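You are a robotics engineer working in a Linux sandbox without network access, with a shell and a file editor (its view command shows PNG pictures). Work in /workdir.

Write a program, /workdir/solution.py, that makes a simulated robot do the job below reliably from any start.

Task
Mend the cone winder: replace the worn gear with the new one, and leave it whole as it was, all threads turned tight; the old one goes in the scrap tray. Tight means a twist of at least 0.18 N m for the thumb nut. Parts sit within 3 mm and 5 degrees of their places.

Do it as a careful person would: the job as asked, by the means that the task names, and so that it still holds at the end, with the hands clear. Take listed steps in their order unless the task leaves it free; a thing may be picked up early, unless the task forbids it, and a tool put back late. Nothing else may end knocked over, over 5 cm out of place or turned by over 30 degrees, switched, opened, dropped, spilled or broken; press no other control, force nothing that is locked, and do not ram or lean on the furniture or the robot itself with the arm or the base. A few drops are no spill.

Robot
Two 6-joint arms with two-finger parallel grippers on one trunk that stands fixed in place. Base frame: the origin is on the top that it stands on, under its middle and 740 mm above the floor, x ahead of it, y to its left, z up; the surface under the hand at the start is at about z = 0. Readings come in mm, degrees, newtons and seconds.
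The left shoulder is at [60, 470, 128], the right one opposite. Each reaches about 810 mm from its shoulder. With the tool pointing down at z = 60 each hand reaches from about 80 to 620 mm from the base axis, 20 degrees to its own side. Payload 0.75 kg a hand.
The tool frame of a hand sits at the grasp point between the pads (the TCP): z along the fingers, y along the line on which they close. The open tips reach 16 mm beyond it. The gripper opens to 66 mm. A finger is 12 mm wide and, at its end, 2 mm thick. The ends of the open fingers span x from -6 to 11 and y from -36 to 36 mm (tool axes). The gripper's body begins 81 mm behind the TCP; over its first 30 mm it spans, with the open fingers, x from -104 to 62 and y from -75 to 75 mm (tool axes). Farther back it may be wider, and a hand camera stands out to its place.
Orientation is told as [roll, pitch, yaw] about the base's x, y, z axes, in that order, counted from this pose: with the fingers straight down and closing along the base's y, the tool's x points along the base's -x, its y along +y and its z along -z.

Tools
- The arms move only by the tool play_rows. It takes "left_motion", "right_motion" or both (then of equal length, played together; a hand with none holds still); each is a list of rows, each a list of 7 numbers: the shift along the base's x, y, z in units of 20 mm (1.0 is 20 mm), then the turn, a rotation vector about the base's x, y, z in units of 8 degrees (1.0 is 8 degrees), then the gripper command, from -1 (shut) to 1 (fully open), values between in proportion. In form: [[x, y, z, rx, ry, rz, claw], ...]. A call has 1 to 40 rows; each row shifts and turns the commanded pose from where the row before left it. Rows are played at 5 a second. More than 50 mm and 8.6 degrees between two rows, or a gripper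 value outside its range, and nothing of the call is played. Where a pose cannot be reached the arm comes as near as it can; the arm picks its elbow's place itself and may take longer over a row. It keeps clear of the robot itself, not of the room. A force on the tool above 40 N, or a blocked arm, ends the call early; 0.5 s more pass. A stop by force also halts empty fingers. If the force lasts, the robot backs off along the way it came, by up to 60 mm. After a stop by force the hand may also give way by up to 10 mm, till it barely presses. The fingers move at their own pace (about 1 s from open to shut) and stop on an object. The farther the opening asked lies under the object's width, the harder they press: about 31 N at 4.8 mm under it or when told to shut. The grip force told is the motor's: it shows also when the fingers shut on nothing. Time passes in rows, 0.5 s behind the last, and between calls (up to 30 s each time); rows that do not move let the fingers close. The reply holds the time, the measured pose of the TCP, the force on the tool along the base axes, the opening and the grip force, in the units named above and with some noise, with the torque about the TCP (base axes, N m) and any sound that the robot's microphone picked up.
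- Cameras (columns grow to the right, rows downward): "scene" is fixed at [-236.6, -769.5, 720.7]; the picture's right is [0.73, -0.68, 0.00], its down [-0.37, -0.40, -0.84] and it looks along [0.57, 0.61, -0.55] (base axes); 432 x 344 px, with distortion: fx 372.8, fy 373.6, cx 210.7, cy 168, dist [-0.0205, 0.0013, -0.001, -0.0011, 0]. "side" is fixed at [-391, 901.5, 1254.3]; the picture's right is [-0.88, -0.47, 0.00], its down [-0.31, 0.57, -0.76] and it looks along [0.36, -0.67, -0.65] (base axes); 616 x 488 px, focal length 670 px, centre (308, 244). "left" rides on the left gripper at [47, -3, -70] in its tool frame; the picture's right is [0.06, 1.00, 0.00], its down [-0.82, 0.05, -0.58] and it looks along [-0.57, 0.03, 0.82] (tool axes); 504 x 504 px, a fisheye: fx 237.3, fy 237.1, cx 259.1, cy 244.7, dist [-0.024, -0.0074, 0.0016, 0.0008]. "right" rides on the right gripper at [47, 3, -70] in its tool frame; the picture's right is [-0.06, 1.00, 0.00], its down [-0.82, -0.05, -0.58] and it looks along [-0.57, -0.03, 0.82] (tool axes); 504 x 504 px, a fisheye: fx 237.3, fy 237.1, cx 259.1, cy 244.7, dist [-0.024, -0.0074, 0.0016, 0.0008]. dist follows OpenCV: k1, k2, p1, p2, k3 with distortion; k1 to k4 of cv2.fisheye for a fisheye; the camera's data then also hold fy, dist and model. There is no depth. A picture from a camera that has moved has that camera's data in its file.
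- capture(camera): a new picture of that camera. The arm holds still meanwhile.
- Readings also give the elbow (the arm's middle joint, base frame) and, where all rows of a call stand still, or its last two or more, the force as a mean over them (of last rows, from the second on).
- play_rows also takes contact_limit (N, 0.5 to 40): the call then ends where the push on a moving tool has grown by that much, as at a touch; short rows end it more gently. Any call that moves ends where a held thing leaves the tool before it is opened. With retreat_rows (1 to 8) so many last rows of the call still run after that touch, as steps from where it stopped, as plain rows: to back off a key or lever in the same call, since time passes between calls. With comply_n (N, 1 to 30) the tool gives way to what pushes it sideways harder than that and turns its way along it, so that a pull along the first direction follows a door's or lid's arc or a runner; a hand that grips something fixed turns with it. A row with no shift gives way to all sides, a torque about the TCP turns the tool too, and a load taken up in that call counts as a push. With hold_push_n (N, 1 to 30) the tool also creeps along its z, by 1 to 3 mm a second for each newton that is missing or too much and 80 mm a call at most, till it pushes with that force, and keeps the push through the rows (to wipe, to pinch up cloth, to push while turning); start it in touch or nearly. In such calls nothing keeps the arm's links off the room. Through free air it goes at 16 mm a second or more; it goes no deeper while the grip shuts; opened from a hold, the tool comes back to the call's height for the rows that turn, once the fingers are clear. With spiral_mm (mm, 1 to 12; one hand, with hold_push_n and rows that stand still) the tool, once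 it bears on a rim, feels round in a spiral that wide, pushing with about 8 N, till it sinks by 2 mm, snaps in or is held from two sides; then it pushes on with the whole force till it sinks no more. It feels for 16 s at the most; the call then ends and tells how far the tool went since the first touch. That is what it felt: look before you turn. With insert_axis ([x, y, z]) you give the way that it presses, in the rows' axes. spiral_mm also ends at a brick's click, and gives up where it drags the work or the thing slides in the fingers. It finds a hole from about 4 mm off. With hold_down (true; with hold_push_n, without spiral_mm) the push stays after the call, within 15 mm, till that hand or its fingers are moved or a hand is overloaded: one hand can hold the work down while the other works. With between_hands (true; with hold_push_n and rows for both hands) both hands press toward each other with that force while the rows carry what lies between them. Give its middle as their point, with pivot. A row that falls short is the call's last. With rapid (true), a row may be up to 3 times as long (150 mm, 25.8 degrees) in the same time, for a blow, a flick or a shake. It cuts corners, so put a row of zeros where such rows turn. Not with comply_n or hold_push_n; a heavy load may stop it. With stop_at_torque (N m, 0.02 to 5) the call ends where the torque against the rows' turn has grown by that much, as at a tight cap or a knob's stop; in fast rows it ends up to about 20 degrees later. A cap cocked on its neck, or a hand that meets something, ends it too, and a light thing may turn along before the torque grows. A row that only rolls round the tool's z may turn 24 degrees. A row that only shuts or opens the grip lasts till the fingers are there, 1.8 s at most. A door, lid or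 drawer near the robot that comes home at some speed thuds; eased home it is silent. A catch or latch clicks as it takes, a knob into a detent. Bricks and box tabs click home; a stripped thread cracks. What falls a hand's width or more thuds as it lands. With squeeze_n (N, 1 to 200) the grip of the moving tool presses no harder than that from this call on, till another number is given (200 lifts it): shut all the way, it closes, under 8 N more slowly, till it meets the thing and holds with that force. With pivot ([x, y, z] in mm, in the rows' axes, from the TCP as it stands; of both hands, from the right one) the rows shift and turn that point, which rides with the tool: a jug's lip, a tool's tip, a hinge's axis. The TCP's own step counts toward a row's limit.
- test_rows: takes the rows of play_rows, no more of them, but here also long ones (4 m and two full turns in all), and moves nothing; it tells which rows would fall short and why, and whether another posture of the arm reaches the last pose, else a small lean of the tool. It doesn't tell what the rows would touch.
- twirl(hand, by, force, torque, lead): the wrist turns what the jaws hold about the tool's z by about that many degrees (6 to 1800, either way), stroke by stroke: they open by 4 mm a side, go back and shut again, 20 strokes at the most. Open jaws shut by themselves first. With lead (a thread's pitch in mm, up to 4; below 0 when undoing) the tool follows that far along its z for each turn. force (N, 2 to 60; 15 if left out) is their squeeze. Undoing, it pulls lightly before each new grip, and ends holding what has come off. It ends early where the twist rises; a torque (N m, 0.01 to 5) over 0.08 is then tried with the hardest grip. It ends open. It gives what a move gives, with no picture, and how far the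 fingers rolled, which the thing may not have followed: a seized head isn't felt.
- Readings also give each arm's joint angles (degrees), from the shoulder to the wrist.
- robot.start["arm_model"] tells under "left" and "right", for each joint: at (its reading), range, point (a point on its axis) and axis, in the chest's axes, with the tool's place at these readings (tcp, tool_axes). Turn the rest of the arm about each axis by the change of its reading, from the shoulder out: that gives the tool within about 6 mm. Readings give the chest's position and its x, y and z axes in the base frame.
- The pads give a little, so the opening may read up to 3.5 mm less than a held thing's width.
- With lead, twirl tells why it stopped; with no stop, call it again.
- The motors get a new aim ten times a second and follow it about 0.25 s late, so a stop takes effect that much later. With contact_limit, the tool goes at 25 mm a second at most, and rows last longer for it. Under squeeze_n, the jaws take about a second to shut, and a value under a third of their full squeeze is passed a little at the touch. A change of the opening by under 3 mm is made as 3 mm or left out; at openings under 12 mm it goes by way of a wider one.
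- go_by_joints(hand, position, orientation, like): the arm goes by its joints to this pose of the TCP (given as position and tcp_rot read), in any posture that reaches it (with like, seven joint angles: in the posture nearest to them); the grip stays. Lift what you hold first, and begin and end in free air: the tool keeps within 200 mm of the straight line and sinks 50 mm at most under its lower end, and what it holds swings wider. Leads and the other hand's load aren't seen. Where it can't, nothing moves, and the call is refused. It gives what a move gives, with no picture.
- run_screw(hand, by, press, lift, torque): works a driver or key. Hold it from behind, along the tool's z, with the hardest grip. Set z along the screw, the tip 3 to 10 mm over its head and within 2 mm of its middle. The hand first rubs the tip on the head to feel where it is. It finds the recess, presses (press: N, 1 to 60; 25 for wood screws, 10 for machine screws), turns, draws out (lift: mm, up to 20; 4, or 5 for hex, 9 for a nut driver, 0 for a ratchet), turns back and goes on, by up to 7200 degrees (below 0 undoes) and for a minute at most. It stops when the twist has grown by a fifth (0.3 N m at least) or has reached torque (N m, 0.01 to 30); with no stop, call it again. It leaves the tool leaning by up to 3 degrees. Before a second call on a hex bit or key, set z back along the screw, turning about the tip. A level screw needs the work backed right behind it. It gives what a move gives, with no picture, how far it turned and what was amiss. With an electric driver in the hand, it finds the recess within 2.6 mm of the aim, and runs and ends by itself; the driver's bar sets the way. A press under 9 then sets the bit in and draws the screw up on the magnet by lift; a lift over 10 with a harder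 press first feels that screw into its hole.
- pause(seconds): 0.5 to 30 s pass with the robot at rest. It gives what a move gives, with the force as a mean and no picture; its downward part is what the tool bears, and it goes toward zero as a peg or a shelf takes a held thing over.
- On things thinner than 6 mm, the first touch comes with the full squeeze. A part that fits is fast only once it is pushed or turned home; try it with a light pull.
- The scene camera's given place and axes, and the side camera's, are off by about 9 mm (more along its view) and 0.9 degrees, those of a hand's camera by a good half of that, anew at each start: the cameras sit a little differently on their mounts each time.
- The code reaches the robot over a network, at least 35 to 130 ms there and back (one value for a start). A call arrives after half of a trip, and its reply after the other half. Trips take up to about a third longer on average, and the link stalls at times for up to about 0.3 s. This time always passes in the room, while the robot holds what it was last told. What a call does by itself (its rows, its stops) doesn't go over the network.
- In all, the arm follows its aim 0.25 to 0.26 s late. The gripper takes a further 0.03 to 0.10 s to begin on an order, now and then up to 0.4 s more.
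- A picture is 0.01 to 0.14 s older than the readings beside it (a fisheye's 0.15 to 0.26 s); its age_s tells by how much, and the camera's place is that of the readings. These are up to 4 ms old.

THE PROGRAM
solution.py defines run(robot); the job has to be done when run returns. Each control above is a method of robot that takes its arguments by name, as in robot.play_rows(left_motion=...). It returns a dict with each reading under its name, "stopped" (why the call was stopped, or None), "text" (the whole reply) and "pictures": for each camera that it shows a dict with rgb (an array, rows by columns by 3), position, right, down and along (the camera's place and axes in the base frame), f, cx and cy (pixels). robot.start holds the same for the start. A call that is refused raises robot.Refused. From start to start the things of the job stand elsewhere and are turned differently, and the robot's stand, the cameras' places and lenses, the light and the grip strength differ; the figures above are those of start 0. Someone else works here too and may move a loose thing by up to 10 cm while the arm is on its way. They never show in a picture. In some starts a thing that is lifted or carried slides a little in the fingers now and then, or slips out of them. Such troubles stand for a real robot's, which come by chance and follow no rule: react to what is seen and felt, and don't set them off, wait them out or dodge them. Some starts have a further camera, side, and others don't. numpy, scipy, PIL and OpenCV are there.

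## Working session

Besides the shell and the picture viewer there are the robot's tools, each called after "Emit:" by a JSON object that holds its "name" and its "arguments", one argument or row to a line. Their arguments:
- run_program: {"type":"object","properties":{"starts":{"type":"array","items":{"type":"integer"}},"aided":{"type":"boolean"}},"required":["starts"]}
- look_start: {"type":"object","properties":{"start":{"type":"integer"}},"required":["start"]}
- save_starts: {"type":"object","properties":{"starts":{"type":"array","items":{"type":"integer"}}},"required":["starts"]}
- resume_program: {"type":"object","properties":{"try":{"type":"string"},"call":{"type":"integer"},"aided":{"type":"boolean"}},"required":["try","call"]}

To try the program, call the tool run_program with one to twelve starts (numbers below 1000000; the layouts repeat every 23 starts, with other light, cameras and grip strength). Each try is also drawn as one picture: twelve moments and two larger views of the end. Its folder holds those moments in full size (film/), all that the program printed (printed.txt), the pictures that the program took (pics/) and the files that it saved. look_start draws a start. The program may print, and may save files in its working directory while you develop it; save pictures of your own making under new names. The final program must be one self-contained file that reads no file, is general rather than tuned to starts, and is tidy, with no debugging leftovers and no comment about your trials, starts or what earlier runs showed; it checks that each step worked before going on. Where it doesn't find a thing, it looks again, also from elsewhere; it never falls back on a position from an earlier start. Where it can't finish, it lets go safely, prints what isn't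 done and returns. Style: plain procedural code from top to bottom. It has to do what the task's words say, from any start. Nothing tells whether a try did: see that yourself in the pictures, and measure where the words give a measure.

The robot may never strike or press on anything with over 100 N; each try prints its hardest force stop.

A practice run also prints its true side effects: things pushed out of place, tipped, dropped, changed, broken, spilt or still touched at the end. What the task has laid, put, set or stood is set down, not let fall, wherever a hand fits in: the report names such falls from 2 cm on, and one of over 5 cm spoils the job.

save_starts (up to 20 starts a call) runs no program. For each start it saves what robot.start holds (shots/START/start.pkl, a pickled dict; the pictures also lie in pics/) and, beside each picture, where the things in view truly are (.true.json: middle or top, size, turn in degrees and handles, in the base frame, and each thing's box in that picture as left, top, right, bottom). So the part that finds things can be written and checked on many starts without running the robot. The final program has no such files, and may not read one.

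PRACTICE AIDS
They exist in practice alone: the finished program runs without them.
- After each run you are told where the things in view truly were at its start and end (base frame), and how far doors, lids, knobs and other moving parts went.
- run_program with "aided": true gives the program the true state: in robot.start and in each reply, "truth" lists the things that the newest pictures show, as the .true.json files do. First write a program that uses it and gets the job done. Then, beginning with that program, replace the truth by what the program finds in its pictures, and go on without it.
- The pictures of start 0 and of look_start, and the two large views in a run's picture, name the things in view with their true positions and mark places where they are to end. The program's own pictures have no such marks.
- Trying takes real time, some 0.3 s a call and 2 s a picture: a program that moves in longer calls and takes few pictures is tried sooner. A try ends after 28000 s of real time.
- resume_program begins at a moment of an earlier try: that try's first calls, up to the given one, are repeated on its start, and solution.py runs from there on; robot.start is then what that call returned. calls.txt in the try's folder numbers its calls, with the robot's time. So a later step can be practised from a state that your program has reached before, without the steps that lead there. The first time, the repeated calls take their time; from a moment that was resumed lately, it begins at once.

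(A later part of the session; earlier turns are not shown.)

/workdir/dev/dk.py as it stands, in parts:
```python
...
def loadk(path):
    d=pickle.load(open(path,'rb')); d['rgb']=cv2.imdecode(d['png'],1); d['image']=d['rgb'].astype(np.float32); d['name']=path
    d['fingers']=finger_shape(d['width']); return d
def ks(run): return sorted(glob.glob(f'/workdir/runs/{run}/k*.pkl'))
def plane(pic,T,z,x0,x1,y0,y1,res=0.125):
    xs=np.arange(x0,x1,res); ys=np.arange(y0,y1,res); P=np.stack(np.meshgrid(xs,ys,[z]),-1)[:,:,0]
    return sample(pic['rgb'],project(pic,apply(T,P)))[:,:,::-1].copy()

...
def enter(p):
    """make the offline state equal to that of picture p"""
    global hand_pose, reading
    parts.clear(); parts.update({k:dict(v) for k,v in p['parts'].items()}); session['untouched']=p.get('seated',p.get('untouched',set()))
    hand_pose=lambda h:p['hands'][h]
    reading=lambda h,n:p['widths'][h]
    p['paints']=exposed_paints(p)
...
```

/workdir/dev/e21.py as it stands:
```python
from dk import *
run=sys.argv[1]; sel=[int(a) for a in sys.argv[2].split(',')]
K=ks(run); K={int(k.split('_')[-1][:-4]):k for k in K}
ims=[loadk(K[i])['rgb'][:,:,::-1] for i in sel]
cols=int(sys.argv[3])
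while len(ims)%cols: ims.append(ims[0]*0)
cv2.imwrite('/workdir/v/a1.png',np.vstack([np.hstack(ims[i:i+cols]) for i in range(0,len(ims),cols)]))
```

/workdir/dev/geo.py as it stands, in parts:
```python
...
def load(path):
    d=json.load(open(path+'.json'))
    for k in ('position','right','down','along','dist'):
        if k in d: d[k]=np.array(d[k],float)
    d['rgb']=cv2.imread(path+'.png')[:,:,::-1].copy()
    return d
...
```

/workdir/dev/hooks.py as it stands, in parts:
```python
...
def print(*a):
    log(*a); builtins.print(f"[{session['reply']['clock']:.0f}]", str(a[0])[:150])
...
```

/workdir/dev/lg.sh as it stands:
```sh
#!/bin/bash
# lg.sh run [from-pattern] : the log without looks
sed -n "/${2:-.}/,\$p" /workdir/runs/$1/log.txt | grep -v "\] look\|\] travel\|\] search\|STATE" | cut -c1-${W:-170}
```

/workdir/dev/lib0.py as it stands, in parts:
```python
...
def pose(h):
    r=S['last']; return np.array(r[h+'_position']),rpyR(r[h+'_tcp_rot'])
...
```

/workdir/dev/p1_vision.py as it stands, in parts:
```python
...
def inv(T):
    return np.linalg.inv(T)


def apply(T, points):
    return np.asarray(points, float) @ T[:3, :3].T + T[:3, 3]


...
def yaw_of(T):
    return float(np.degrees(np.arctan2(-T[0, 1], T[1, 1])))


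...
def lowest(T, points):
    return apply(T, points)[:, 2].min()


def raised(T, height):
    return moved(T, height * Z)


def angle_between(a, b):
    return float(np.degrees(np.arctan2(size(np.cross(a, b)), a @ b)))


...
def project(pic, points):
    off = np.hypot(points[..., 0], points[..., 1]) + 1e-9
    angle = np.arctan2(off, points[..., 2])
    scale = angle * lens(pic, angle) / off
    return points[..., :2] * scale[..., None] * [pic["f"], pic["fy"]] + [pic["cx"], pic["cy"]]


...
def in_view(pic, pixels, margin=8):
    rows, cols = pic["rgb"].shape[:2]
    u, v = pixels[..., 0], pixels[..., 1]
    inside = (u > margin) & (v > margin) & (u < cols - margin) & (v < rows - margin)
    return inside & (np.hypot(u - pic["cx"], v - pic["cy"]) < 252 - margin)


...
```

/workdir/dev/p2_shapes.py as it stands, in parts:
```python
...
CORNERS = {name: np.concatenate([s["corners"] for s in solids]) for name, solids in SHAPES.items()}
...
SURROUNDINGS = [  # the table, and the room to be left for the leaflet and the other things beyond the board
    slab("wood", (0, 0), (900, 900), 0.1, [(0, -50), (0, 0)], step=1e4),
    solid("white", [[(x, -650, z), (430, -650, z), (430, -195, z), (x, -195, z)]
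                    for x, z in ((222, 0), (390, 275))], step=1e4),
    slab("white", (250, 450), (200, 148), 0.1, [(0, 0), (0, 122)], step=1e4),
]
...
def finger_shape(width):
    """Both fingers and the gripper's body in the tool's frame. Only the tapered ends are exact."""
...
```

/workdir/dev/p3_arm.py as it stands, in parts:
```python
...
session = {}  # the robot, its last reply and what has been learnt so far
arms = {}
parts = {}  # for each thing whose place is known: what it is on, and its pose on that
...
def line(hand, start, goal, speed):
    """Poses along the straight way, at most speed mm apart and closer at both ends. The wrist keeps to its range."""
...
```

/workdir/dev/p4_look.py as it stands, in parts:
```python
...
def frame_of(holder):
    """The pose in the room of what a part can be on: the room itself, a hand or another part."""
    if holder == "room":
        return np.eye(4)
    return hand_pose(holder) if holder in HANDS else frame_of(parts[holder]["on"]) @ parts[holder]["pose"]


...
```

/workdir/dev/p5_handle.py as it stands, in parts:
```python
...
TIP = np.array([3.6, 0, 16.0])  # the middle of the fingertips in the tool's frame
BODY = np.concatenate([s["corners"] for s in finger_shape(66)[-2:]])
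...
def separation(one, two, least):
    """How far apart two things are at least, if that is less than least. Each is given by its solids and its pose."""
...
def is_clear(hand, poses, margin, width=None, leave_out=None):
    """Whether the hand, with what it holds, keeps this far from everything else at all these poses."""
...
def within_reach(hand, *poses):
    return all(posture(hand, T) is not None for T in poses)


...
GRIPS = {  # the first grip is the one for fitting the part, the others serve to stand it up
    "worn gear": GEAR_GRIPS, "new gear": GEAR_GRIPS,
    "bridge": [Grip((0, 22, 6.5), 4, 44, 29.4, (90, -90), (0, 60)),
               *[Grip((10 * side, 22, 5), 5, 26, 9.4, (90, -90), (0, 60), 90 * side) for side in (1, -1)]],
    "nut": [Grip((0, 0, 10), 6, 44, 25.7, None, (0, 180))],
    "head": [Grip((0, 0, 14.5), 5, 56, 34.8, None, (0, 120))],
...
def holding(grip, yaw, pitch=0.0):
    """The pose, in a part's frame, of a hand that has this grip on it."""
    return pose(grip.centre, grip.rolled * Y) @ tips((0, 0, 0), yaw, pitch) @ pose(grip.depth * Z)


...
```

```bash
cd /workdir; cat dev/p3_arm.py; cat dev/dk.py dev/mk.sh dev/lost.py dev/drop.py dev/hooks.py dev/final.py
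```

```text
# ---------------------------------------------------------------- the arms

HANDS = ("left", "right")
DOWN = np.diag([-1.0, 1.0, -1.0, 1.0])
JOINTS = [0, 1, 3, 4, 5, 6]
POSTURES = np.array([[-90, -90, 22, -80, 10, -180], [180, 120, 170, 80, 170, 180]])  # the joint angles that are used
ELBOW_UP = np.array([60.0, 25, 70, 0, 85, 60])
STIFFNESS = np.array([2.6, 5.0, 6.0, 0.9, 1.4, 0.4])  # N m for each degree more

session = {}  # the robot, its last reply and what has been learnt so far
arms = {}
parts = {}  # for each thing whose place is known: what it is on, and its pose on that


class Unfinished(Exception):
    """A step of the job could not be done."""


class Mishap(Unfinished):
    """A step went wrong in a way that another attempt may mend."""


def down(position, yaw=0.0, pitch=0.0):
    """The pose of a hand that points down."""
    return pose(position, (0, 0, yaw)) @ pose(turn=(0, pitch, 0)) @ DOWN


def reading(hand, name):
    return np.array(session["reply"][f"{hand}_{name}"], float)


def read_pose(hand):
    T = pose(reading(hand, "position"))
    T[:3, :3] = Rotation.from_euler("xyz", reading(hand, "tcp_rot"), degrees=True).as_matrix()
    return T @ DOWN


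def chain(hand, q):
    """The tool's pose at these joint angles, and how it changes with each."""
    arm, T, axes, points = arms[hand], np.eye(4), [], []
    turns = Rotation.from_rotvec(arm["axes"] * (q - arm["at"])[:, None], degrees=True).as_matrix()
    for axis, point, R in zip(arm["axes"], arm["points"], turns):
        axes.append(T[:3, :3] @ axis)
        points.append(apply(T, point))
        T = T @ np.r_[np.c_[R, point - R @ point], [[0, 0, 0, 1]]]
    T = T @ arm["tool"]
    return T, np.r_[np.radians(np.cross(axes, T[:3, 3] - points)).T, np.transpose(axes)]


def solve(hand, goal, q, damping=0.02):
    """The joint angles near q that bring the tool to the goal."""
    weights = np.array([1, 1, 1, 3, 3, 3.0])
    for _ in range(12):
        T, J = chain(hand, q)
        J = J * weights[:, None]
        step = np.linalg.solve(J.T @ J + damping * np.eye(6), J.T @ (gap(T, goal) * weights))
        q = q + step / max(1.0, np.abs(step).max() / 15)
        if np.abs(step).max() < 0.003:
            break
    return q


def set_up_arm(hand):
    start = session["reply"]
    model, chest = start["arm_model"][hand], np.array(start["chest position"])
    tool = pose(chest + model["tcp"])
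    tool[:3, :3] = Rotation.from_matrix(np.transpose(model["tool_axes"])).as_matrix()
    at, mount = np.array(model["at"])[JOINTS], inv(read_pose(hand)) @ camera_pose(start["pictures"][hand])
    arms[hand] = {
        "range": np.clip(np.array(model["range"])[JOINTS].T + [[3], [-3]], *POSTURES),
        "at": at, "axes": unit(np.array(model["axis"])[JOINTS]), "points": np.array(model["point"])[JOINTS] + chest,
        "tool": tool, "q": at, "aim": at.copy(), "rows": 0, "claw": 1.0, "lessons": np.zeros(6),
        "sag": np.array([0, 0, -0.4, 0, 0, 0.1]), "friction": np.array([0.15, 0.3, 0.42, 0.15, 0.18, 0.2]),
        "spin": np.sign(np.array(model["axis"][-1]) @ tool[:3, 2]),
        "mount": mount, "given mount": mount, "finger mount": mount,
    }


def use(tool, **arguments):
    """Calls one of the robot's tools and takes in the readings."""
    session["reply"] = getattr(session["robot"], tool)(**arguments)
    session["snaps"] += "snap" in session["reply"]["text"]
    for hand in HANDS:
        arms[hand]["q"] = solve(hand, read_pose(hand), reading(hand, "joint angles")[JOINTS])
    return session["reply"]


def pose_at(hand, q):
    """Where in the room the hand truly is when its joints read q."""
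    return arms[hand]["frame"] @ chain(hand, q + arms[hand]["offsets"])[0]


def hand_pose(hand):
    return pose_at(hand, arms[hand]["q"])


def joints_for(hand, goal, near):
    arm = arms[hand]
    return solve(hand, inv(arm["frame"]) @ goal, near + arm["offsets"]) - arm["offsets"]


def posture(hand, goal):
    """The joint angles for a pose in the room with the elbow up, or None where the arm has none."""
    arm, q = arms[hand], ELBOW_UP.copy()
    for _ in range(2):
        seen = (inv(pose_at(hand, q)) @ goal)[:3, 0]
        q[5] = wrapped(q[5] + arm["spin"] * np.degrees(np.arctan2(seen[1], seen[0])))
        q = joints_for(hand, goal, q)
    q[5] = wrapped(q[5])
    miss = gap(pose_at(hand, q), goal)
    return q if size(miss) < 0.5 and (q > arm["range"][0]).all() and (q < arm["range"][1]).all() else None


def row_of(hand, step):
    return [*(np.array(step[:3]) / 20), *(np.array(step[3:]) / 8), arms[hand]["claw"]]


def play(hand, rows, **options):
    for first in range(0, len(rows), 40):
        reply = use("play_rows", **{hand + "_motion": np.array(rows[first:first + 40], float).tolist()}, **options)
        if reply["stopped"] or "out of reach" in reply["text"]:
            return reply["stopped"] or "out of reach"
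    return None


def leads(hand, q):
    """By how many degrees each joint's aim has to lead it: to bear the arm's weight, and to overcome its friction."""
    load = abs(np.degrees(chain(hand, q)[1][2, 1])) * np.eye(6)[1]
    return arms[hand]["sag"] - 0.003 * load, arms[hand]["friction"] + 0.0018 * load


def aim_at(hand, aims, most=8.4, **options):
    """Sends the joints' aims through these angles. Returns why the arm was stopped, if it was."""
    arm, rows = arms[hand], []
    poses = [chain(hand, aim)[0] for aim in [arm["aim"], *aims]]
    for before, after in zip(poses, poses[1:]):
        step = gap(before, after)
        pieces = int(max(size(step[:3]) / 48, size(step[3:]) / most)) + 1
        rows += [row_of(hand, step / pieces)] * pieces
    stopped = play(hand, rows, **options)
    arm["aim"], arm["rows"] = (arm["q"], np.inf) if stopped else (aims[-1], arm["rows"] + len(rows))
    return stopped


def steer(hand, path, free=True, force=(0, 0, 0), **options):
    """Takes the arm through these joint angles, one set a row, building up this force (N) along the way.

    A joint that is to move is led by its friction, one that is to stand is not. Moves in free air teach the leads.
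    """
    arm, aims = arms[hand], []
    first, mark, heading = arm["q"], arm["q"], np.zeros(6)
    torques = np.degrees(chain(hand, first + arm["offsets"])[1][:3]).T @ (np.array(force) @ arm["frame"][:3, :3]) / 1000
    for number, q in enumerate(path):
        going = np.abs(q - mark) > 0.08
        heading, mark = np.where(going, np.sign(q - mark), heading), np.where(going, q, mark)
        sag, friction = leads(hand, q)
        aims.append(q + sag + heading * friction + torques / STIFFNESS * (number + 1) / len(path))
    stopped = aim_at(hand, aims, **options)
    if free and not stopped:
        telling = heading * (path[-1] - [first, *path][max(len(path) - 3, 0)]) > 0.6
        arm["lessons"] += telling
        lesson = telling * np.clip(path[-1] - arm["q"], -0.7, 0.7) * np.maximum(0.1, 1 / (arm["lessons"] + 3))
        arm["sag"], arm["friction"] = arm["sag"] + lesson, np.maximum(arm["friction"] + 0.3 * heading * lesson, 0.05)
    return stopped


def follow(hand, poses, **options):
    check_hold(hand)
    path = [arms[hand]["q"]]
    for goal in poses:
        path.append(joints_for(hand, goal, path[-1]))
        if size(gap(pose_at(hand, path[-1]), goal)) > 2 or abs(path[-1][5]) > 174:
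            raise Mishap(f"the way is out of the {hand} arm's reach")
    return steer(hand, path[1:], **options)


def line(hand, start, goal, speed):
    """Poses along the straight way, at most speed mm apart and closer at both ends. The wrist keeps to its range."""
    step, rolls = gap(start, goal), np.zeros(2)
    if size(step[3:]) > 8:
        ends = [posture(hand, T) for T in (start, goal)]
        rolls = arms[hand]["spin"] * np.array([arms[hand]["q"][5] if q is None else q[5] for q in ends])
        start = start @ pose(turn=-rolls[0] * Z)
        step = gap(start, goal @ pose(turn=-rolls[1] * Z))
    count = max(size(step[:3]) / speed, (size(step[3:]) + abs(rolls[1] - rolls[0])) / 6)
    if count <= 1:
        return [goal]
    share = np.linspace(0, 1, int(np.ceil(1.25 * count)) + 2)[1:]
    share -= 0.25 * np.sin(2 * np.pi * share) / (2 * np.pi)
    return [moved(start, step * s) @ pose(turn=(rolls[0] + s * (rolls[1] - rolls[0])) * Z) for s in share]


def go(hand, *goals, speed=28.0):
    """Moves through free air, by way of each goal in turn."""
    path, start = [], hand_pose(hand)
    for goal in goals:
        path += line(hand, start, goal, speed)
        start = goal
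    stopped = follow(hand, path)
    if stopped:
        raise Mishap(f"the {hand} arm was stopped on its way ({stopped})")


def levers(hand, at):
    """Where a point of the tool's frame is, and how each joint shifts it and turns the tool, for each degree."""
    arm = arms[hand]
    T, J = chain(hand, arm["q"] + arm["offsets"])
    R = arm["frame"][:3, :3]
    swings = np.cross(np.radians(J[3:].T), T[:3, :3] @ at).T
    return apply(arm["frame"] @ T, at), np.r_[R @ (J[:3] + swings), R @ J[3:]]


def sink(hand, depth):
    """Lowers the hand by the shoulder alone. Friction locks the other joints, so it does not stray sideways."""
    arm, step = arms[hand], -depth / levers(hand, np.zeros(3))[1][2, 1]
    sag, friction = leads(hand, arm["q"])
    aims = np.tile(arm["aim"], (int(abs(depth) / 2.5) + 2, 1))
    aims[:, 1] = arm["q"][1] + sag[1] + np.sign(step) * friction[1] + np.linspace(0, step, len(aims) + 1)[1:]
    stopped = aim_at(hand, aims)
    if stopped:
        raise Mishap(f"the {hand} arm was stopped ({stopped})")


def trim(hand, goal, at, short=0.0, across=0.45, along=1.3, about=1.5):
    """Brings a point of the tool's frame to its place at the goal, or so many mm short of it on the shoulder's arc.

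    The shoulder sets the height and the wrist the rest. The joints stick and then jump by a mm or more, so a joint
    that is a little off backs away and comes again, till the point is near enough. Its misses teach the leads, unless
    something is in the way.
    """
    arm, used, back_off = arms[hand], [1, 3, 4, 5], np.array([0, 0.8, 0, 0.8, 0.9, 1.0])
    planned, idle, first_sag, stuck = joints_for(hand, goal, arm["q"]), back_off == 0, arm["sag"], 0
    for attempt in range(24):
        point, J = levers(hand, at)
        miss = np.r_[apply(goal, at) - point, gap(hand_pose(hand), goal)[5]]
        step = np.zeros(6)
        step[used] = np.linalg.solve(J[np.ix_([0, 1, 2, 5], used)], miss)
        step[1] += short / J[2, 1]
        errors = np.linalg.norm(J[:3], axis=0) * np.abs(step) / (1 + 0.04 * attempt)
        astray, askew = size(errors[3:5]) > across, abs(miss[3]) / (1 + 0.04 * attempt) > about
        wanted = np.r_[0, errors[1] > along, 0, astray & (errors[3:5] > 0.6 * across), askew]
        if attempt and not wanted.any():
            log("trim", attempt, errors[[1, 3, 4]], miss)
            return
        stuck = stuck + 1 if step[1] * J[2, 1] < -3.5 else 0
        if stuck > 4:
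            break
        target, heading = np.where(idle, planned, arm["q"] + wanted * step), wanted * np.sign(step)
        near = heading * (np.abs(step) < back_off)
        if near[1]:
            heading[1] = near[1] = np.sign(-J[2, 1])
        sag, friction = leads(hand, target)
        before, there = target + sag - near * (back_off + friction), target + sag + heading * friction
        stopped = aim_at(hand, [before, before, there, there] * int(wanted.any()) + [target + sag])
        if stopped:
            raise Mishap(f"the {hand} arm was stopped ({stopped})")
        arm["sag"] = arm["sag"] + (0.15 * wanted + 0.08 * idle) * np.clip(target - arm["q"], -0.5, 0.5)
    arm["sag"] = first_sag
    log("trim failed", errors, miss)


def arrive(hand, goal, at, short=0.0, **limits):
    """Comes down on a pose from just above it, finely."""
    q = joints_for(hand, goal, arms[hand]["q"])
    q[1] += (short + 6) / levers(hand, at)[1][2, 1]
    above = pose_at(hand, q)
    if hand_pose(hand)[2, 3] > above[2, 3] + 14:
        go(hand, raised(above, 9), speed=16)
    for _ in range(3):
        go(hand, above, speed=5)
        miss = gap(hand_pose(hand), above)
        if size(miss[:2]) < 3 and size(miss[3:]) < 1.2:
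            break
    trim(hand, goal, at, short, **limits)


def set_opening(hand, width):
    arms[hand]["claw"] = float(np.clip(width / 33 - 1, -1, 1))
    play(hand, [row_of(hand, np.zeros(6))])
    return float(reading(hand, "width"))


def swing(hand, goal):
    """Goes through free air by the joints. After that the commanded pose is known exactly."""
    arm = arms[hand]
    q = joints_for(hand, goal, arm["q"])
    aim = q + leads(hand, q)[0]
    T = chain(hand, aim)[0]
    orientation = Rotation.from_matrix((T @ DOWN)[:3, :3]).as_euler("xyz", degrees=True)
    use("go_by_joints", hand=hand, position=T[:3, 3].tolist(), orientation=orientation.tolist(),
        like=np.insert(aim, 2, 0).tolist())
    arm["aim"], arm["rows"] = aim, 0


def relax(hand):
    """Lets the arm rest where it is, pushing on nothing."""
    steer(hand, [arms[hand]["q"]], free=False)


def roll(hand, angle, speed=20.0, **options):
    """Turns the wrist's last joint alone; above 0 is clockwise, seen from behind the hand."""
    arm = arms[hand]
    turns = np.linspace(0, arm["spin"] * angle, int(np.ceil(abs(angle) / speed)) + 1)[1:]
    return aim_at(hand, [arm["aim"] + turn * np.eye(6)[5] for turn in turns], 24, **options)


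def twist(hand, angle, centre, **options):
    """Like roll, but about a line through this point of the tool's frame, which the wrist keeps in its place."""
    arm, (point, J), aims = arms[hand], levers(hand, centre), []
    for turn in np.linspace(0, arm["spin"] * angle, int(np.ceil(abs(angle) / 8.25)) + 1)[1:]:
        step = turn * np.eye(6)[5]
        step[3:5] = np.linalg.solve(J[:2, 3:5], (point - apply(pose_at(hand, arm["q"] + step), centre))[:2])
        aims.append(arm["aim"] + step)
    return aim_at(hand, aims, **options)
import sys; sys.path.insert(0,"/workdir/dev")
from dv import *
import pickle,glob
for f in ('p2_shapes','p3_arm','p4_look','p5_handle','p6_job'): exec(open(f'/workdir/dev/{f}.py').read())
def loadk(path):
    d=pickle.load(open(path,'rb')); d['rgb']=cv2.imdecode(d['png'],1); d['image']=d['rgb'].astype(np.float32); d['name']=path
    d['fingers']=finger_shape(d['width']); return d
def ks(run): return sorted(glob.glob(f'/workdir/runs/{run}/k*.pkl'))
def plane(pic,T,z,x0,x1,y0,y1,res=0.125):
    xs=np.arange(x0,x1,res); ys=np.arange(y0,y1,res); P=np.stack(np.meshgrid(xs,ys,[z]),-1)[:,:,0]
    return sample(pic['rgb'],project(pic,apply(T,P)))[:,:,::-1].copy()

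def log(*a): print(*a)
def keep(p): pass
def enter(p):
    """make the offline state equal to that of picture p"""
    global hand_pose, reading
    parts.clear(); parts.update({k:dict(v) for k,v in p['parts'].items()}); session['untouched']=p.get('seated',p.get('untouched',set()))
    hand_pose=lambda h:p['hands'][h]
    reading=lambda h,n:p['widths'][h]
    p['paints']=exposed_paints(p)
PLAIN=tones(list(PAINTS.values()))
#!/bin/bash
# mk.sh [extra.py ...]; env FROM="run step", UNTIL=step
cd /workdir; cat dev/p1_vision.py dev/p2_shapes.py dev/p3_arm.py dev/p4_look.py dev/p5_handle.py dev/p6_job.py dev/hooks.py > solution.py
if [ -n "$FROM" ]; then set -- "$@"; r=${FROM% *}; s=${FROM#* }; echo "DEV['from'] = ('$r', $s)" >> solution.py
  t=$(grep "STATE $s " runs/$r/log.txt | awk '{print $4}'); echo "resume $r call $(awk -v t=$t '$2<=t+0.051{n=$1}END{print n}' runs/$r/calls.txt)"; fi
if [ -n "$UNTIL" ]; then echo "DEV['until'] = $UNTIL" >> solution.py; fi
for f in "$@"; do cat $f >> solution.py; done
python3 -m py_compile solution.py && rm -rf __pycache__
_load_state = load_state
def load_state(robot, path):
    _load_state(robot, path)
    use("pause", seconds=0.5); use("pause", seconds=0.5)
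    for h in HANDS:
        swing(h, hand_pose(h)); set_opening(h, 66)
    lose(DEV.get("lost", "bridge"))
import zlib
_follow = follow
def follow(hand, poses, **options):
    if "plan" not in DEV:
        rng = np.random.default_rng(zlib.crc32(session["robot"].start["pictures"]["left"]["rgb"].tobytes()))
        DEV["plan"] = DEV.get("given") or {int(s): float(np.exp(rng.uniform(np.log(15), np.log(260)))) for s in rng.choice(range(4, 14), DEV.get("drops", 3), replace=False)}
        log("PLAN", DEV["plan"])
    step = DEV["step"]
    if load_of(hand) and step in DEV["plan"] and not has_dropped(hand) and not (step in (8, 9) and hand == "left"):
        at = hand_pose(hand)
        for n, T in enumerate(poses):
            DEV["plan"][step] -= size(T[:3, 3] - at[:3, 3]); at = T
            if DEV["plan"][step] < 0:
                del DEV["plan"][step]
                _follow(hand, poses[:n + 1], **options)
                name = load_of(hand); log("DROP", name, middle_of(name, frame_of(name)))
                set_opening(hand, 66); set_opening(hand, 0); truth(name.split()[0] if "gear" in name else name)
                return _follow(hand, poses[n:], **options)
    return _follow(hand, poses, **options)


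import pickle
np.set_printoptions(precision=2, suppress=True, linewidth=200)
KEPT = []
DEV = {"from": None, "step": 0, "truth": True, "until": None}
import builtins
def log(*a):
    with open("log.txt", "a") as f: builtins.print(f"[{session['reply']['clock']:.0f}]", *a, file=f)
def print(*a):
    log(*a); builtins.print(f"[{session['reply']['clock']:.0f}]", str(a[0])[:150])
def keep(pic):
    n = len(KEPT); KEPT.append(n)
    d = {k: v for k, v in pic.items() if k not in ("image", "fingers", "rgb")}
    d["png"] = cv2.imencode(".png", pic["rgb"])[1]
    d["width"] = float(reading(pic["hand"], "width")); d["parts"] = {k: dict(v) for k, v in parts.items()}; d["clock"] = session["reply"]["clock"]
    d["widths"] = {h: float(reading(h, "width")) for h in HANDS}; d["untouched"] = set(session["untouched"]); d["q"] = arms[pic["hand"]]["q"]; d["hands"] = {h: hand_pose(h) for h in HANDS}; d["truth"] = session["reply"].get("truth")
    pickle.dump(d, open(f"k{session['reply']['clock']:06.1f}_{n}.pkl", "wb"))
def status(hand, tag=""):
    r = session["reply"]; T = hand_pose(hand)
    log(tag, hand, T[:3, 3], turn_of(T @ inv(DOWN)), "F", r[hand + "_force"], "M", r[hand + "_moment"], "w", r[hand + "_width"], r[hand + "_grasp_force"], r["stopped"], [l for l in r["text"].split("\n") if not l.startswith(("left_", "right_", "chest", "clock", "left joints", "right joints", "truth"))])
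def truth(*names):
    if "truth" not in session["robot"].start or not DEV["truth"]: return
    r = session["robot"].capture(camera="side" if "side" in session["robot"].start["pictures"] or DEV.get("side") else "scene")
    for t in r.get("truth", {"things": []})["things"] if isinstance(r.get("truth"), dict) else r.get("truth", []):
        if "centre" in t and any(n in t["name"] for n in names): log("TRUE", t["name"], t["centre"], t.get("yaw"), t.get("tilt"))
def save_state(tag):
    pickle.dump(({h: {**a, "grip": tuple(a["grip"])} for h, a in arms.items()}, parts, {k: v for k, v in session.items() if k not in ("robot", "reply")}), open(f"state_{tag}.pkl", "wb")); log("STATE", tag, session["reply"]["clock"])
TRACE = []
_use = use
def use(tool, **arguments):
    r = _use(tool, **arguments)
    TRACE.append({"tool": tool, "args": arguments, "reply": {k: v for k, v in r.items() if k not in ("pictures", "truth")}, "q": {h: arms[h]["q"].copy() for h in HANDS}, "true": {h: hand_pose(h) for h in HANDS}, "aim": {h: arms[h]["aim"].copy() for h in HANDS}})
    return r
def save_trace():
    pickle.dump((TRACE, {h: {**a, "grip": None} for h, a in arms.items()}), open("trace.pkl", "wb"))
def load_state(robot, path):
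    session.update(robot=robot, reply=robot.start)
    a, p, *s = pickle.load(open(path, "rb")); arms.update(a); parts.update(p); session.update(*s)
    for h in HANDS: arms[h]["grip"] = Grip(*arms[h]["grip"])
_persist = persist
def persist(step, *arguments):
    DEV["step"] += 1
    if DEV["from"] and DEV["step"] <= DEV["from"][1]: return
    if DEV["until"] and DEV["step"] > DEV["until"]: return
    if step is not begin: log("STEP", DEV["step"], step.__name__, *arguments)
    _persist(step, *arguments); save_state(DEV["step"])
_run = run
def run(robot):
    global set_up_arm
    if DEV["from"]:
        set_up_arm = lambda h: h == "right" and load_state(robot, f"/workdir/runs/{DEV['from'][0]}/state_{DEV['from'][1]}.pkl")
    try: _run(robot)
    finally: save_trace()
def mean_force(hand):
    play(hand, [row_of(hand, np.zeros(6))] * 3); return session["reply"].get(hand + "_mean force")
import re
s=''.join(open(f'/workdir/dev/{f}.py').read() for f in ('p1_vision','p2_shapes','p3_arm','p4_look','p5_handle','p6_job'))
out=[l for l in s.split('\n') if not re.match(r'\s*(log\(|keep\(|status\(|truth\(|DEV\b)',l)]
s='\n'.join(out)
assert not re.search(r'(?<![.\w])(log|keep|status|truth)\(|DEV',s)
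open('/workdir/solution.py','w').write(s)
compile(s,'solution.py','exec')
print(len(out),'lines; longest',max(map(len,out)))
```

```bash
cd /workdir; W=200 dev/lg.sh 067_start639 "STEP 5" | tail -70; ls runs/067_start639 | head -60; cat dev/e38.py
```

```text
[169] STEP 5 pull_off crank 90 10
[178] trim 1 [1.91 0.95 0.18] [-0.82  0.42 -1.55  0.05]
[180] steady right [  2.06 -15.76  97.23] [ 26.64  28.32 -81.71] F [1.3, 4.7, 7.5] M [0.22, -0.09, -0.08] w 15.8 0.0 None []
[194] trim 2 [0.3  0.3  0.61] [ 0.02 -0.68 -0.19 -0.4 ]
[195] shut crank left [-0.23 78.05 91.42] [-7.91  7.47 90.17] F [-0.9, 1.3, 0.7] M [-0.03, 0.02, 0.01] w 25.0 32.8 None []
[197] pull left [  2.04  73.35 129.41] [-9.92  8.1  90.33] F [0.5, -1.5, -1.4] M [-0.01, -0.05, 0.0] w 25.0 33.0 None ['heard: pop']
[198] grip crank 109 0.89 [-0.25  0.16 -0.1   0.01 -0.85 -0.17] 11
[223] Mishap: the left arm was stopped on its way (stopped in row 26 (left hand): the held thing left the tool; the commanded pose is now the measured one)
[262] confirm crank 123 0.89 [105.48 253.9   23.68] [56.42 -9.65  2.65] [-0.92 -0.9   0.3  -0.79 -0.8  -0.1 ]
[265] confirm crank 129 0.93 [105.57 253.68  23.18] [56.41 -9.55  3.18] [ 0.09 -0.22 -0.5  -0.74 -0.41  0.06]
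[282] nudged crank 0 0.0 0 0.0 [0. 0. 0. 0. 0. 0.]
[282] confirm crank 0 0.0 [105.57 253.68  23.18] [56.41 -9.55  3.18] [0. 0. 0. 0. 0. 0.]
[516] Stopped, as the crank was not found. Not done: take the crank off; take the nut off; take the bridge off; put the worn gear in the tray; put the new gear in; put the bridge back; put the nut bac
calls.txt
film.png
k0010.4_0.pkl
k0013.6_1.pkl
k0016.7_2.pkl
k0065.0_3.pkl
k0068.1_4.pkl
k0071.2_5.pkl
k0109.2_6.pkl
k0113.7_7.pkl
k0117.6_8.pkl
k0127.2_9.pkl
k0138.7_10.pkl
k0141.0_11.pkl
k0149.0_12.pkl
k0162.3_13.pkl
k0173.8_14.pkl
k0185.9_15.pkl
k0188.2_16.pkl
k0197.8_17.pkl
k0247.8_18.pkl
k0262.0_19.pkl
k0264.7_20.pkl
k0282.2_21.pkl
k0287.4_22.pkl
k0292.0_23.pkl
k0296.1_24.pkl
k0300.6_25.pkl
k0305.2_26.pkl
k0308.3_27.pkl
k0313.0_28.pkl
k0317.3_29.pkl
k0322.0_30.pkl
k0326.0_31.pkl
k0332.7_32.pkl
k0336.7_33.pkl
k0342.5_34.pkl
k0346.7_35.pkl
k0355.1_36.pkl
k0359.3_37.pkl
k0364.3_38.pkl
k0369.2_39.pkl
k0377.6_40.pkl
k0385.0_41.pkl
k0391.1_42.pkl
k0395.4_43.pkl
k0402.0_44.pkl
k0408.4_45.pkl
k0415.5_46.pkl
k0418.5_47.pkl
k0422.6_48.pkl
k0429.1_49.pkl
k0435.0_50.pkl
k0444.4_51.pkl
k0452.5_52.pkl
k0457.2_53.pkl
k0464.2_54.pkl
k0468.2_55.pkl
k0474.7_56.pkl
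k0480.0_57.pkl
exec(open("/workdir/dev/dk.py").read())
np.set_printoptions(precision=2, suppress=True, linewidth=200)
src=open('/workdir/dev/old/ctx12/p4_look.py').read(); PAINT_TONES=PLAIN
new=likeness_to; exec(src[src.index('def likeness_to'):src.index('def guesses_for')]); old=likeness_to
K=ks('057_start602'); p=loadk(K[34]); enter(p); session['last seen']={}; ims=[p['rgb'][:,:,::-1]]
print(middle_of('bridge',pickle.load(open(K[35],'rb'))['parts']['bridge']['pose']))
for likeness_to,q in ((old,{**p,'paints':PLAIN}),(new,p)):
    f=search(q,'bridge',(hand_pose(p['hand'])@pose((35,0,0)))[:2,3]); print()
    l=likeness_to(q,'bridge')[1]; ims.append(cv2.cvtColor(cv2.resize((l*255).astype(np.uint8),(504,504)),cv2.COLOR_GRAY2BGR))
grid(ims,3,'/workdir/v/a1.png')
```

```bash
cd /workdir/dev; cat > e39.py <<'EOF'
exec(open("/workdir/dev/dk.py").read())
np.set_printoptions(precision=2, suppress=True, linewidth=200)
a,p,*s=pickle.load(open('/workdir/runs/067_start639/state_4.pkl','rb')); arms.update(a); session.update(*s)
K=ks('067_start639'); p=loadk(K[20]); enter(p)
print({k:(v['on'],v['pose'][:3,3]) for k,v in parts.items()})
T=frame_of('crank'); print(T, lowest(T,CORNERS['crank']))
hand,name='left','crank'
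fingertips, floor = [TIP + (x, y, 0) for x in (-5, 5) for y in (-15, 15)], max(lowest(T, CORNERS[name]), 0.6)
for number, grip in enumerate(GRIPS[name]):
    for yaw in grip.yaws:
        for pitch in [p for p in range(-175, 181, 5) if grip.leans[0] <= abs(p) <= grip.leans[1]]:
            at = T @ holding(grip, yaw, pitch)
            tilt, slant = angle_between(at[:3, 2], -Z), abs(90 - angle_between(at[:3, 1], Z))
            at = raised(at, max(0, floor + 2 - lowest(at, fingertips)))
            if tilt<56:
                way = [at, raised(at, 15), at @ pose(-20 * Z), at @ pose(-55 * Z)]
                print(number,yaw,pitch,round(tilt),round(slant),round(lowest(at,BODY)),at[:3,3],round(yaw_of(at)),is_clear(hand,way,2,grip.opening,name),[within_reach(hand,w) for w in (way[0],way[-1],raised(at,45))],
                  [round(min(separation((finger_shape(grip.opening),w),([S],np.eye(4)),50) for w in way)) for S in SURROUNDINGS])
EOF
python3 e39.py; python3 e21.py 067_start639 18,19,20 3
```

```text
{'board': ('room', array([0., 0., 0.])), 'base': ('room', array([-0.08,  0.  ,  0.  ])), 'worn gear': ('base', array([ 0.,  0., 32.])), 'bridge': ('base', array([ 0.,  0., 57.])), 'nut': ('base', array([ 0.,  0., 67.])), 'head': ('room', array([ 100.36, -164.19,   10.96])), 'tray': ('room', array([  14.98, -349.77,   12.81])), 'new gear': ('room', array([ -22.1 , -236.18,   11.17])), 'crank': ('room', array([105.48, 253.9 ,  23.68]))}
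[[  0.01   0.17   0.98 105.48]
 [ -0.19   0.97  -0.17 253.9 ]
 [ -0.98  -0.18   0.05  23.68]
 [  0.     0.     0.     1.  ]] 8.892233015038386
1 0 -120 34 11 35 [149.47 286.64  31.44] -10 False [False, True, True] [10, 50, -64]
1 0 -115 29 11 43 [150.53 286.49  31.49] -10 False [True, True, True] [10, 50, -64]
1 0 -110 25 11 50 [151.6  286.33  31.41] -10 False [True, True, True] [10, 50, -64]
1 0 -105 21 11 57 [152.67 286.15  31.19] -10 False [True, True, True] [10, 50, -61]
1 0 -100 16 11 64 [153.75 285.95  30.89] -10 False [True, True, True] [10, 50, -59]
1 0 -95 13 11 71 [154.81 285.74  30.77] -10 False [True, True, True] [10, 50, -58]
1 0 -90 11 11 77 [155.86 285.51  30.56] -10 False [True, True, True] [11, 50, -57]
1 0 -85 11 11 81 [156.88 285.27  30.25] -10 False [True, True, True] [11, 50, -56]
1 0 -80 13 11 79 [157.87 285.01  29.86] -10 False [True, True, True] [11, 50, -58]
1 0 -75 16 11 69 [158.82 284.75  29.38] -10 False [True, True, True] [10, 50, -56]
1 0 -70 20 11 58 [159.71 284.49  29.06] -10 False [True, True, True] [10, 50, -64]
1 0 -65 25 11 47 [160.56 284.21  28.71] -10 False [True, True, True] [10, 50, -75]
1 0 -60 29 11 36 [161.34 283.94  28.25] -10 False [True, True, True] [10, 50, -85]
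1 0 -55 34 11 24 [162.06 283.66  27.67] -10 False [True, True, True] [10, 50, -80]
1 0 -50 39 11 12 [162.7  283.39  26.98] -10 False [True, True, True] [10, 50, -74]
1 0 -45 43 11 0 [163.26 283.12  26.2 ] -10 False [True, True, True] [0, 50, -68]
1 0 -40 48 11 -12 [163.74 282.85  25.32] -10 False [True, False, True] [-12, 50, -63]
1 0 -35 53 11 -23 [164.14 282.59  24.35] -10 False [True, False, False] [-23, 50, -61]
1 180 35 53 11 4 [159.99 284.4   29.95] 170 False [False, False, False] [4, 50, -79]
1 180 40 48 11 12 [159.11 284.67  30.52] 170 False [False, False, False] [10, 50, -81]
1 180 45 43 11 20 [158.18 284.93  30.96] 170 False [False, False, False] [10, 50, -74]
1 180 50 39 11 28 [157.2  285.19  31.27] 170 False [False, False, False] [10, 50, -67]
1 180 55 34 11 36 [156.19 285.43  31.45] 170 False [False, False, False] [10, 50, -60]
1 180 60 29 11 43 [155.15 285.67  31.49] 170 False [False, False, False] [10, 50, -54]
1 180 65 25 11 51 [154.09 285.88  31.4 ] 170 False [False, False, False] [10, 50, -54]
1 180 70 20 11 58 [153.02 286.09  31.17] 170 False [False, False, False] [10, 50, -57]
1 180 75 16 11 65 [151.94 286.28  30.89] 170 False [False, False, False] [10, 50, -59]
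1 180 80 13 11 71 [150.87 286.44  30.76] 170 False [False, False, False] [11, 50, -58]
1 180 85 11 11 77 [149.81 286.59  30.54] 170 False [False, False, False] [11, 50, -59]
1 180 90 11 11 81 [148.77 286.72  30.22] 170 False [False, False, False] [11, 50, -59]
1 180 95 13 11 78 [147.76 286.83  29.82] 170 False [False, False, False] [10, 50, -60]
1 180 100 16 11 68 [146.78 286.91  29.34] 170 False [False, False, False] [10, 50, -61]
1 180 105 21 11 57 [145.85 286.97  29.04] 170 False [False, False, False] [10, 50, -65]
1 180 110 25 11 46 [144.97 287.01  28.68] 170 False [False, False, False] [10, 50, -76]
1 180 115 29 11 35 [144.15 287.02  28.2 ] 170 False [False, True, True] [10, 50, -87]
1 180 120 34 11 23 [143.39 287.01  27.62] 170 False [False, True, True] [10, 50, -94]
```

View /workdir/v/a1.png

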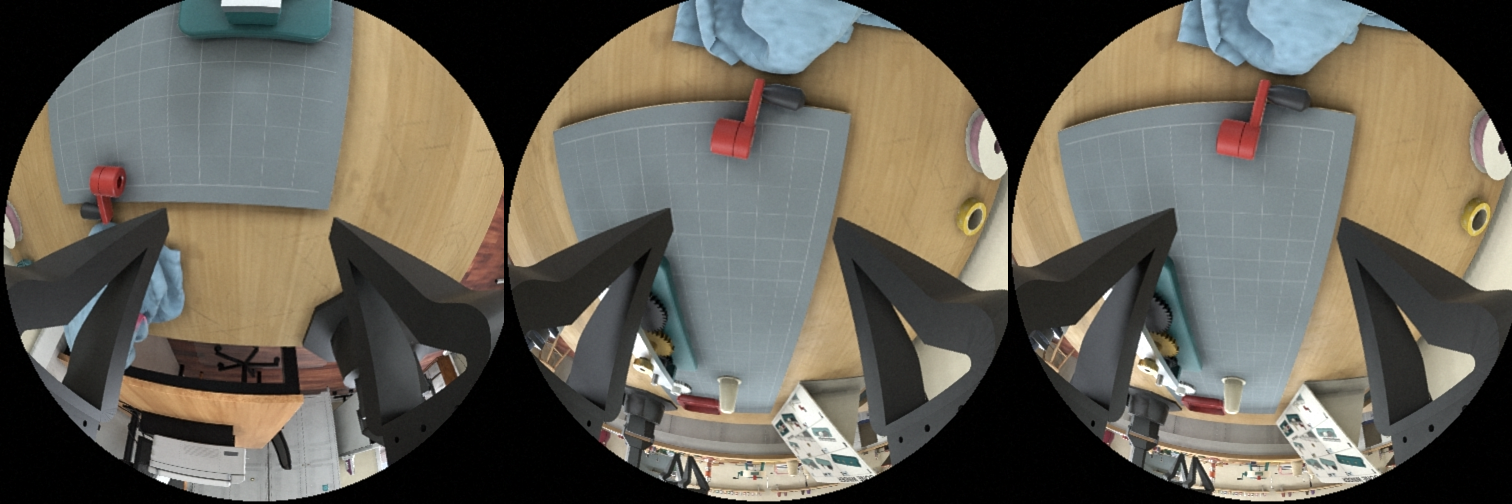

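```bash
cd /workdir/dev; cat > e40.py <<'EOF'
exec(open("/workdir/dev/dk.py").read())
import json
np.set_printoptions(precision=2, suppress=True, linewidth=200)
K=ks('067_start639'); ims=[]
for i in (18,19):
    p=loadk(K[i]); enter(p)
    im=plane(p,p['room'],0,-100,400,150,550,res=0.8)
    for y in range(200,550,50): cv2.line(im,(0,int((y-150)/0.8)),(700,int((y-150)/0.8)),(0,0,255),1); cv2.putText(im,str(y),(2,int((y-150)/0.8)),0,0.4,(0,0,255))
    for x in range(-50,400,50): cv2.line(im,(int((x+100)/0.8),0),(int((x+100)/0.8),600),(0,0,255),1); cv2.putText(im,str(x),(int((x+100)/0.8),12),0,0.4,(0,0,255))
    ims.append(im); print(inv(p['room'])[:3,3])
cv2.imwrite('/workdir/v/a1.png',np.hstack(ims))
seen={}
for f in sorted(glob.glob('/workdir/shots/*/pics/*.true.json')):
    d=json.load(open(f)); th=d['things'] if isinstance(d,dict) else d
    for t in th:
        if 'centre' in t: seen.setdefault(t['name'],set()).add((tuple(t['centre']),tuple(t.get('size',())),t.get('yaw')))
for k,v in seen.items(): print(k,len(v),list(v)[:4])
EOF
python3 e40.py; ls /workdir/shots | head -40
```

```text
[ -8.18 194.26 192.83]
[137.06 278.36 191.37]
drive gear 2 [((255.0, 82.0, 58.0), (79.0, 79.0, 52.0), -90.0), ((205.0, 132.0, 58.0), (79.0, 79.0, 52.0), -90.0)]
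spindle gear 2 [((205.0, 10.0, 58.0), (35.0, 35.0, 52.0), -90.0), ((255.0, -40.0, 58.0), (35.0, 35.0, 52.0), -90.0)]
new gear 23 [((148.0, -176.0, 17.0), (63.0, 63.0, 24.0), 3.0), ((158.0, -232.0, 18.0), (63.0, 63.0, 24.0), -126.0), ((234.0, -227.0, 23.0), (63.0, 63.0, 24.0), 104.0), ((186.0, -207.0, 23.0), (63.0, 63.0, 24.0), 177.0)]
bridge plate 2 [((255.0, 30.0, 62.0), (232.0, 30.0, 10.0), -90.0), ((205.0, 80.0, 62.0), (232.0, 30.0, 10.0), -90.0)]
thumb nut 2 [((255.0, 10.0, 75.0), (27.0, 27.0, 16.0), -90.0), ((205.0, 60.0, 75.0), (27.0, 27.0, 16.0), -90.0)]
winding head 2 [((255.0, -40.0, 104.0), (46.0, 46.0, 70.0), -90.0), ((205.0, 10.0, 104.0), (46.0, 46.0, 70.0), -90.0)]
winder crank 2 [((205.0, 149.0, 96.0), (60.0, 26.0, 54.0), -90.0), ((255.0, 99.0, 96.0), (60.0, 26.0, 54.0), -90.0)]
worn gear 2 [((205.0, 60.0, 44.0), (63.0, 63.0, 24.0), -84.0), ((255.0, 10.0, 44.0), (63.0, 63.0, 24.0), -84.0)]
cone winder base 2 [((205.0, 80.0, 44.0), (244.0, 104.0, 67.0), -90.0), ((255.0, 30.0, 44.0), (244.0, 104.0, 67.0), -90.0)]
cone winder project board 2 [((270.0, -20.0, 6.0), (720.0, 280.0, 11.0), -90.0), ((320.0, -70.0, 6.0), (720.0, 280.0, 11.0), -90.0)]
scrap tray 6 [((304.0, -251.0, 22.0), (105.0, 105.0, 22.0), 172.0), ((276.0, -259.0, 22.0), (105.0, 105.0, 22.0), -93.0), ((270.0, -340.0, 22.0), (105.0, 105.0, 22.0), -90.0), ((286.0, -243.0, 22.0), (105.0, 105.0, 22.0), -116.0)]
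cone winder leaflet 18 [((578.0, -417.0, 133.0), (420.0, 193.0, 265.0), -90.0), ((585.0, -415.0, 133.0), (420.0, 193.0, 265.0), -91.0), ((531.0, -382.0, 133.0), (420.0, 193.0, 265.0), -90.0), ((584.0, -412.0, 133.0), (420.0, 193.0, 265.0), -90.0)]
paper tape roll 2 [((650.0, 220.0, 8.0), (46.0, 46.0, 15.0), -90.0), ((600.0, 270.0, 8.0), (46.0, 46.0, 15.0), -90.0)]
blue t-shirt 2 [((372.0, 471.0, 34.0), (), None), ((422.0, 421.0, 34.0), (), None)]
ribbon reel 2 [((590.0, 365.0, 11.0), (80.0, 80.0, 22.0), -20.0), ((640.0, 315.0, 11.0), (80.0, 80.0, 22.0), -20.0)]
thread spool 1 [((797.0, -325.0, 77.0), (31.0, 27.0, 52.0), -2.0)]
0
1
10
11
110
112
12
13
14
15
16
17
18
19
2
20
200
201
202
203
204
205
206
207
208
209
21
210
211
212
213
214
215
216
217
22
23
24
25
3
```

View /workdir/v/a1.png

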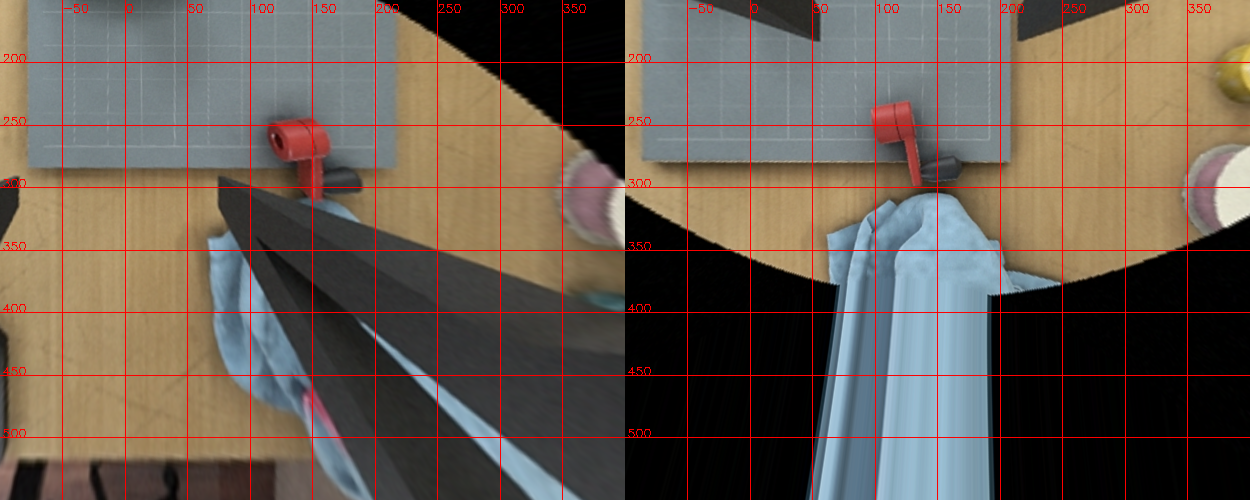

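View /workdir/start0/pics/000_side.png

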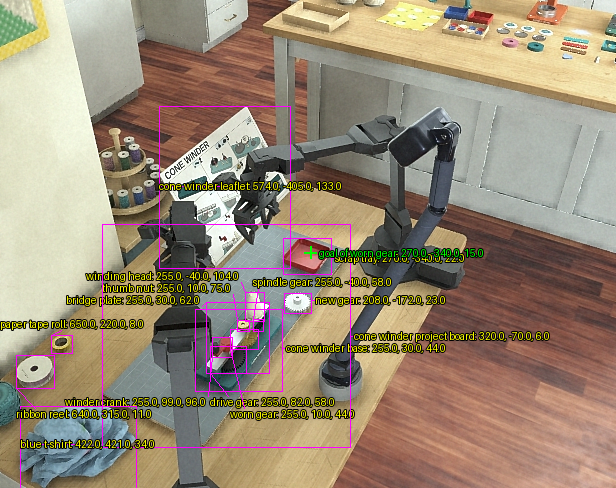

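```bash
cd /workdir; python3 - <<'EOF'
import json,glob
seen=set()
for f in sorted(glob.glob('shots/*/pics/*.true.json')):
    d=json.load(open(f)); th=d['things'] if isinstance(d,dict) else d
    for t in th:
        if 'shirt' in t['name']:
            t=dict(t); t.pop('box',None); s=json.dumps({k:v for k,v in t.items() if 'pix' not in k})
            if s not in seen: seen.add(s); print(f,s[:900])
    if len(seen)>4: break
EOF
cd dev; cat > e41.py <<'EOF'
exec(open("/workdir/dev/dk.py").read())
K=ks('067_start639'); ims=[]
for i,k in enumerate(K):
    p=pickle.load(open(k,'rb'))
    c=apply(p['room'],np.array([[167,411,50.]])); px=project(p,c)
    p['rgb']=np.zeros((504,504,3))
    if in_view(p,px,30)[0]: print(i,p['hand'],inv(p['room'])[:3,3].round(),px.round())
EOF
python3 e41.py
```

```text
shots/0/pics/000_left.true.json {"name": "blue t-shirt", "centre": [422.0, 421.0, 34.0], "corners": [[446.0, 523.0, 2.0], [319.0, 346.0, 6.0], [402.0, 314.0, 13.0], [531.0, 411.0, 9.0]], "top_z": 120.0, "own_corners": [[422.0, 352.0, 2.0], [422.0, 409.0, 1.0], [516.0, 450.0, 1.0], [340.0, 362.0, 5.0]], "lies_open": 0.21, "neck": [427.0, 512.0, 2.0]}
shots/13/pics/000_left.true.json {"name": "blue t-shirt", "centre": [372.0, 471.0, 34.0], "corners": [[396.0, 573.0, 2.0], [269.0, 396.0, 6.0], [352.0, 364.0, 13.0], [481.0, 461.0, 9.0]], "top_z": 120.0, "own_corners": [[372.0, 402.0, 2.0], [372.0, 459.0, 1.0], [466.0, 500.0, 1.0], [290.0, 412.0, 5.0]], "lies_open": 0.21, "neck": [377.0, 562.0, 2.0]}
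2 right [-17. -98. 270.] [[390. 350.]]
4 left [-28.  36. 282.] [[457. 269.]]
5 left [-15.   7. 287.] [[341. 342.]]
15 left [ -2.  51. 215.] [[143. 395.]]
16 left [ -3.  44. 180.] [[137. 413.]]
17 left [ -0.  39. 203.] [[142. 408.]]
18 left [ -8. 194. 193.] [[105. 316.]]
34 right [-64. -86. 200.] [[451. 344.]]
35 right [-43. -95. 201.] [[460. 338.]]
51 right [ 51. -30. 261.] [[ 43. 275.]]
52 right [ 28. -63. 262.] [[362. 355.]]
53 right [ 29. -98. 263.] [[368. 359.]]
56 right [-60. -99. 261.] [[335. 374.]]
57 right [-53. -93. 262.] [[137. 359.]]
```

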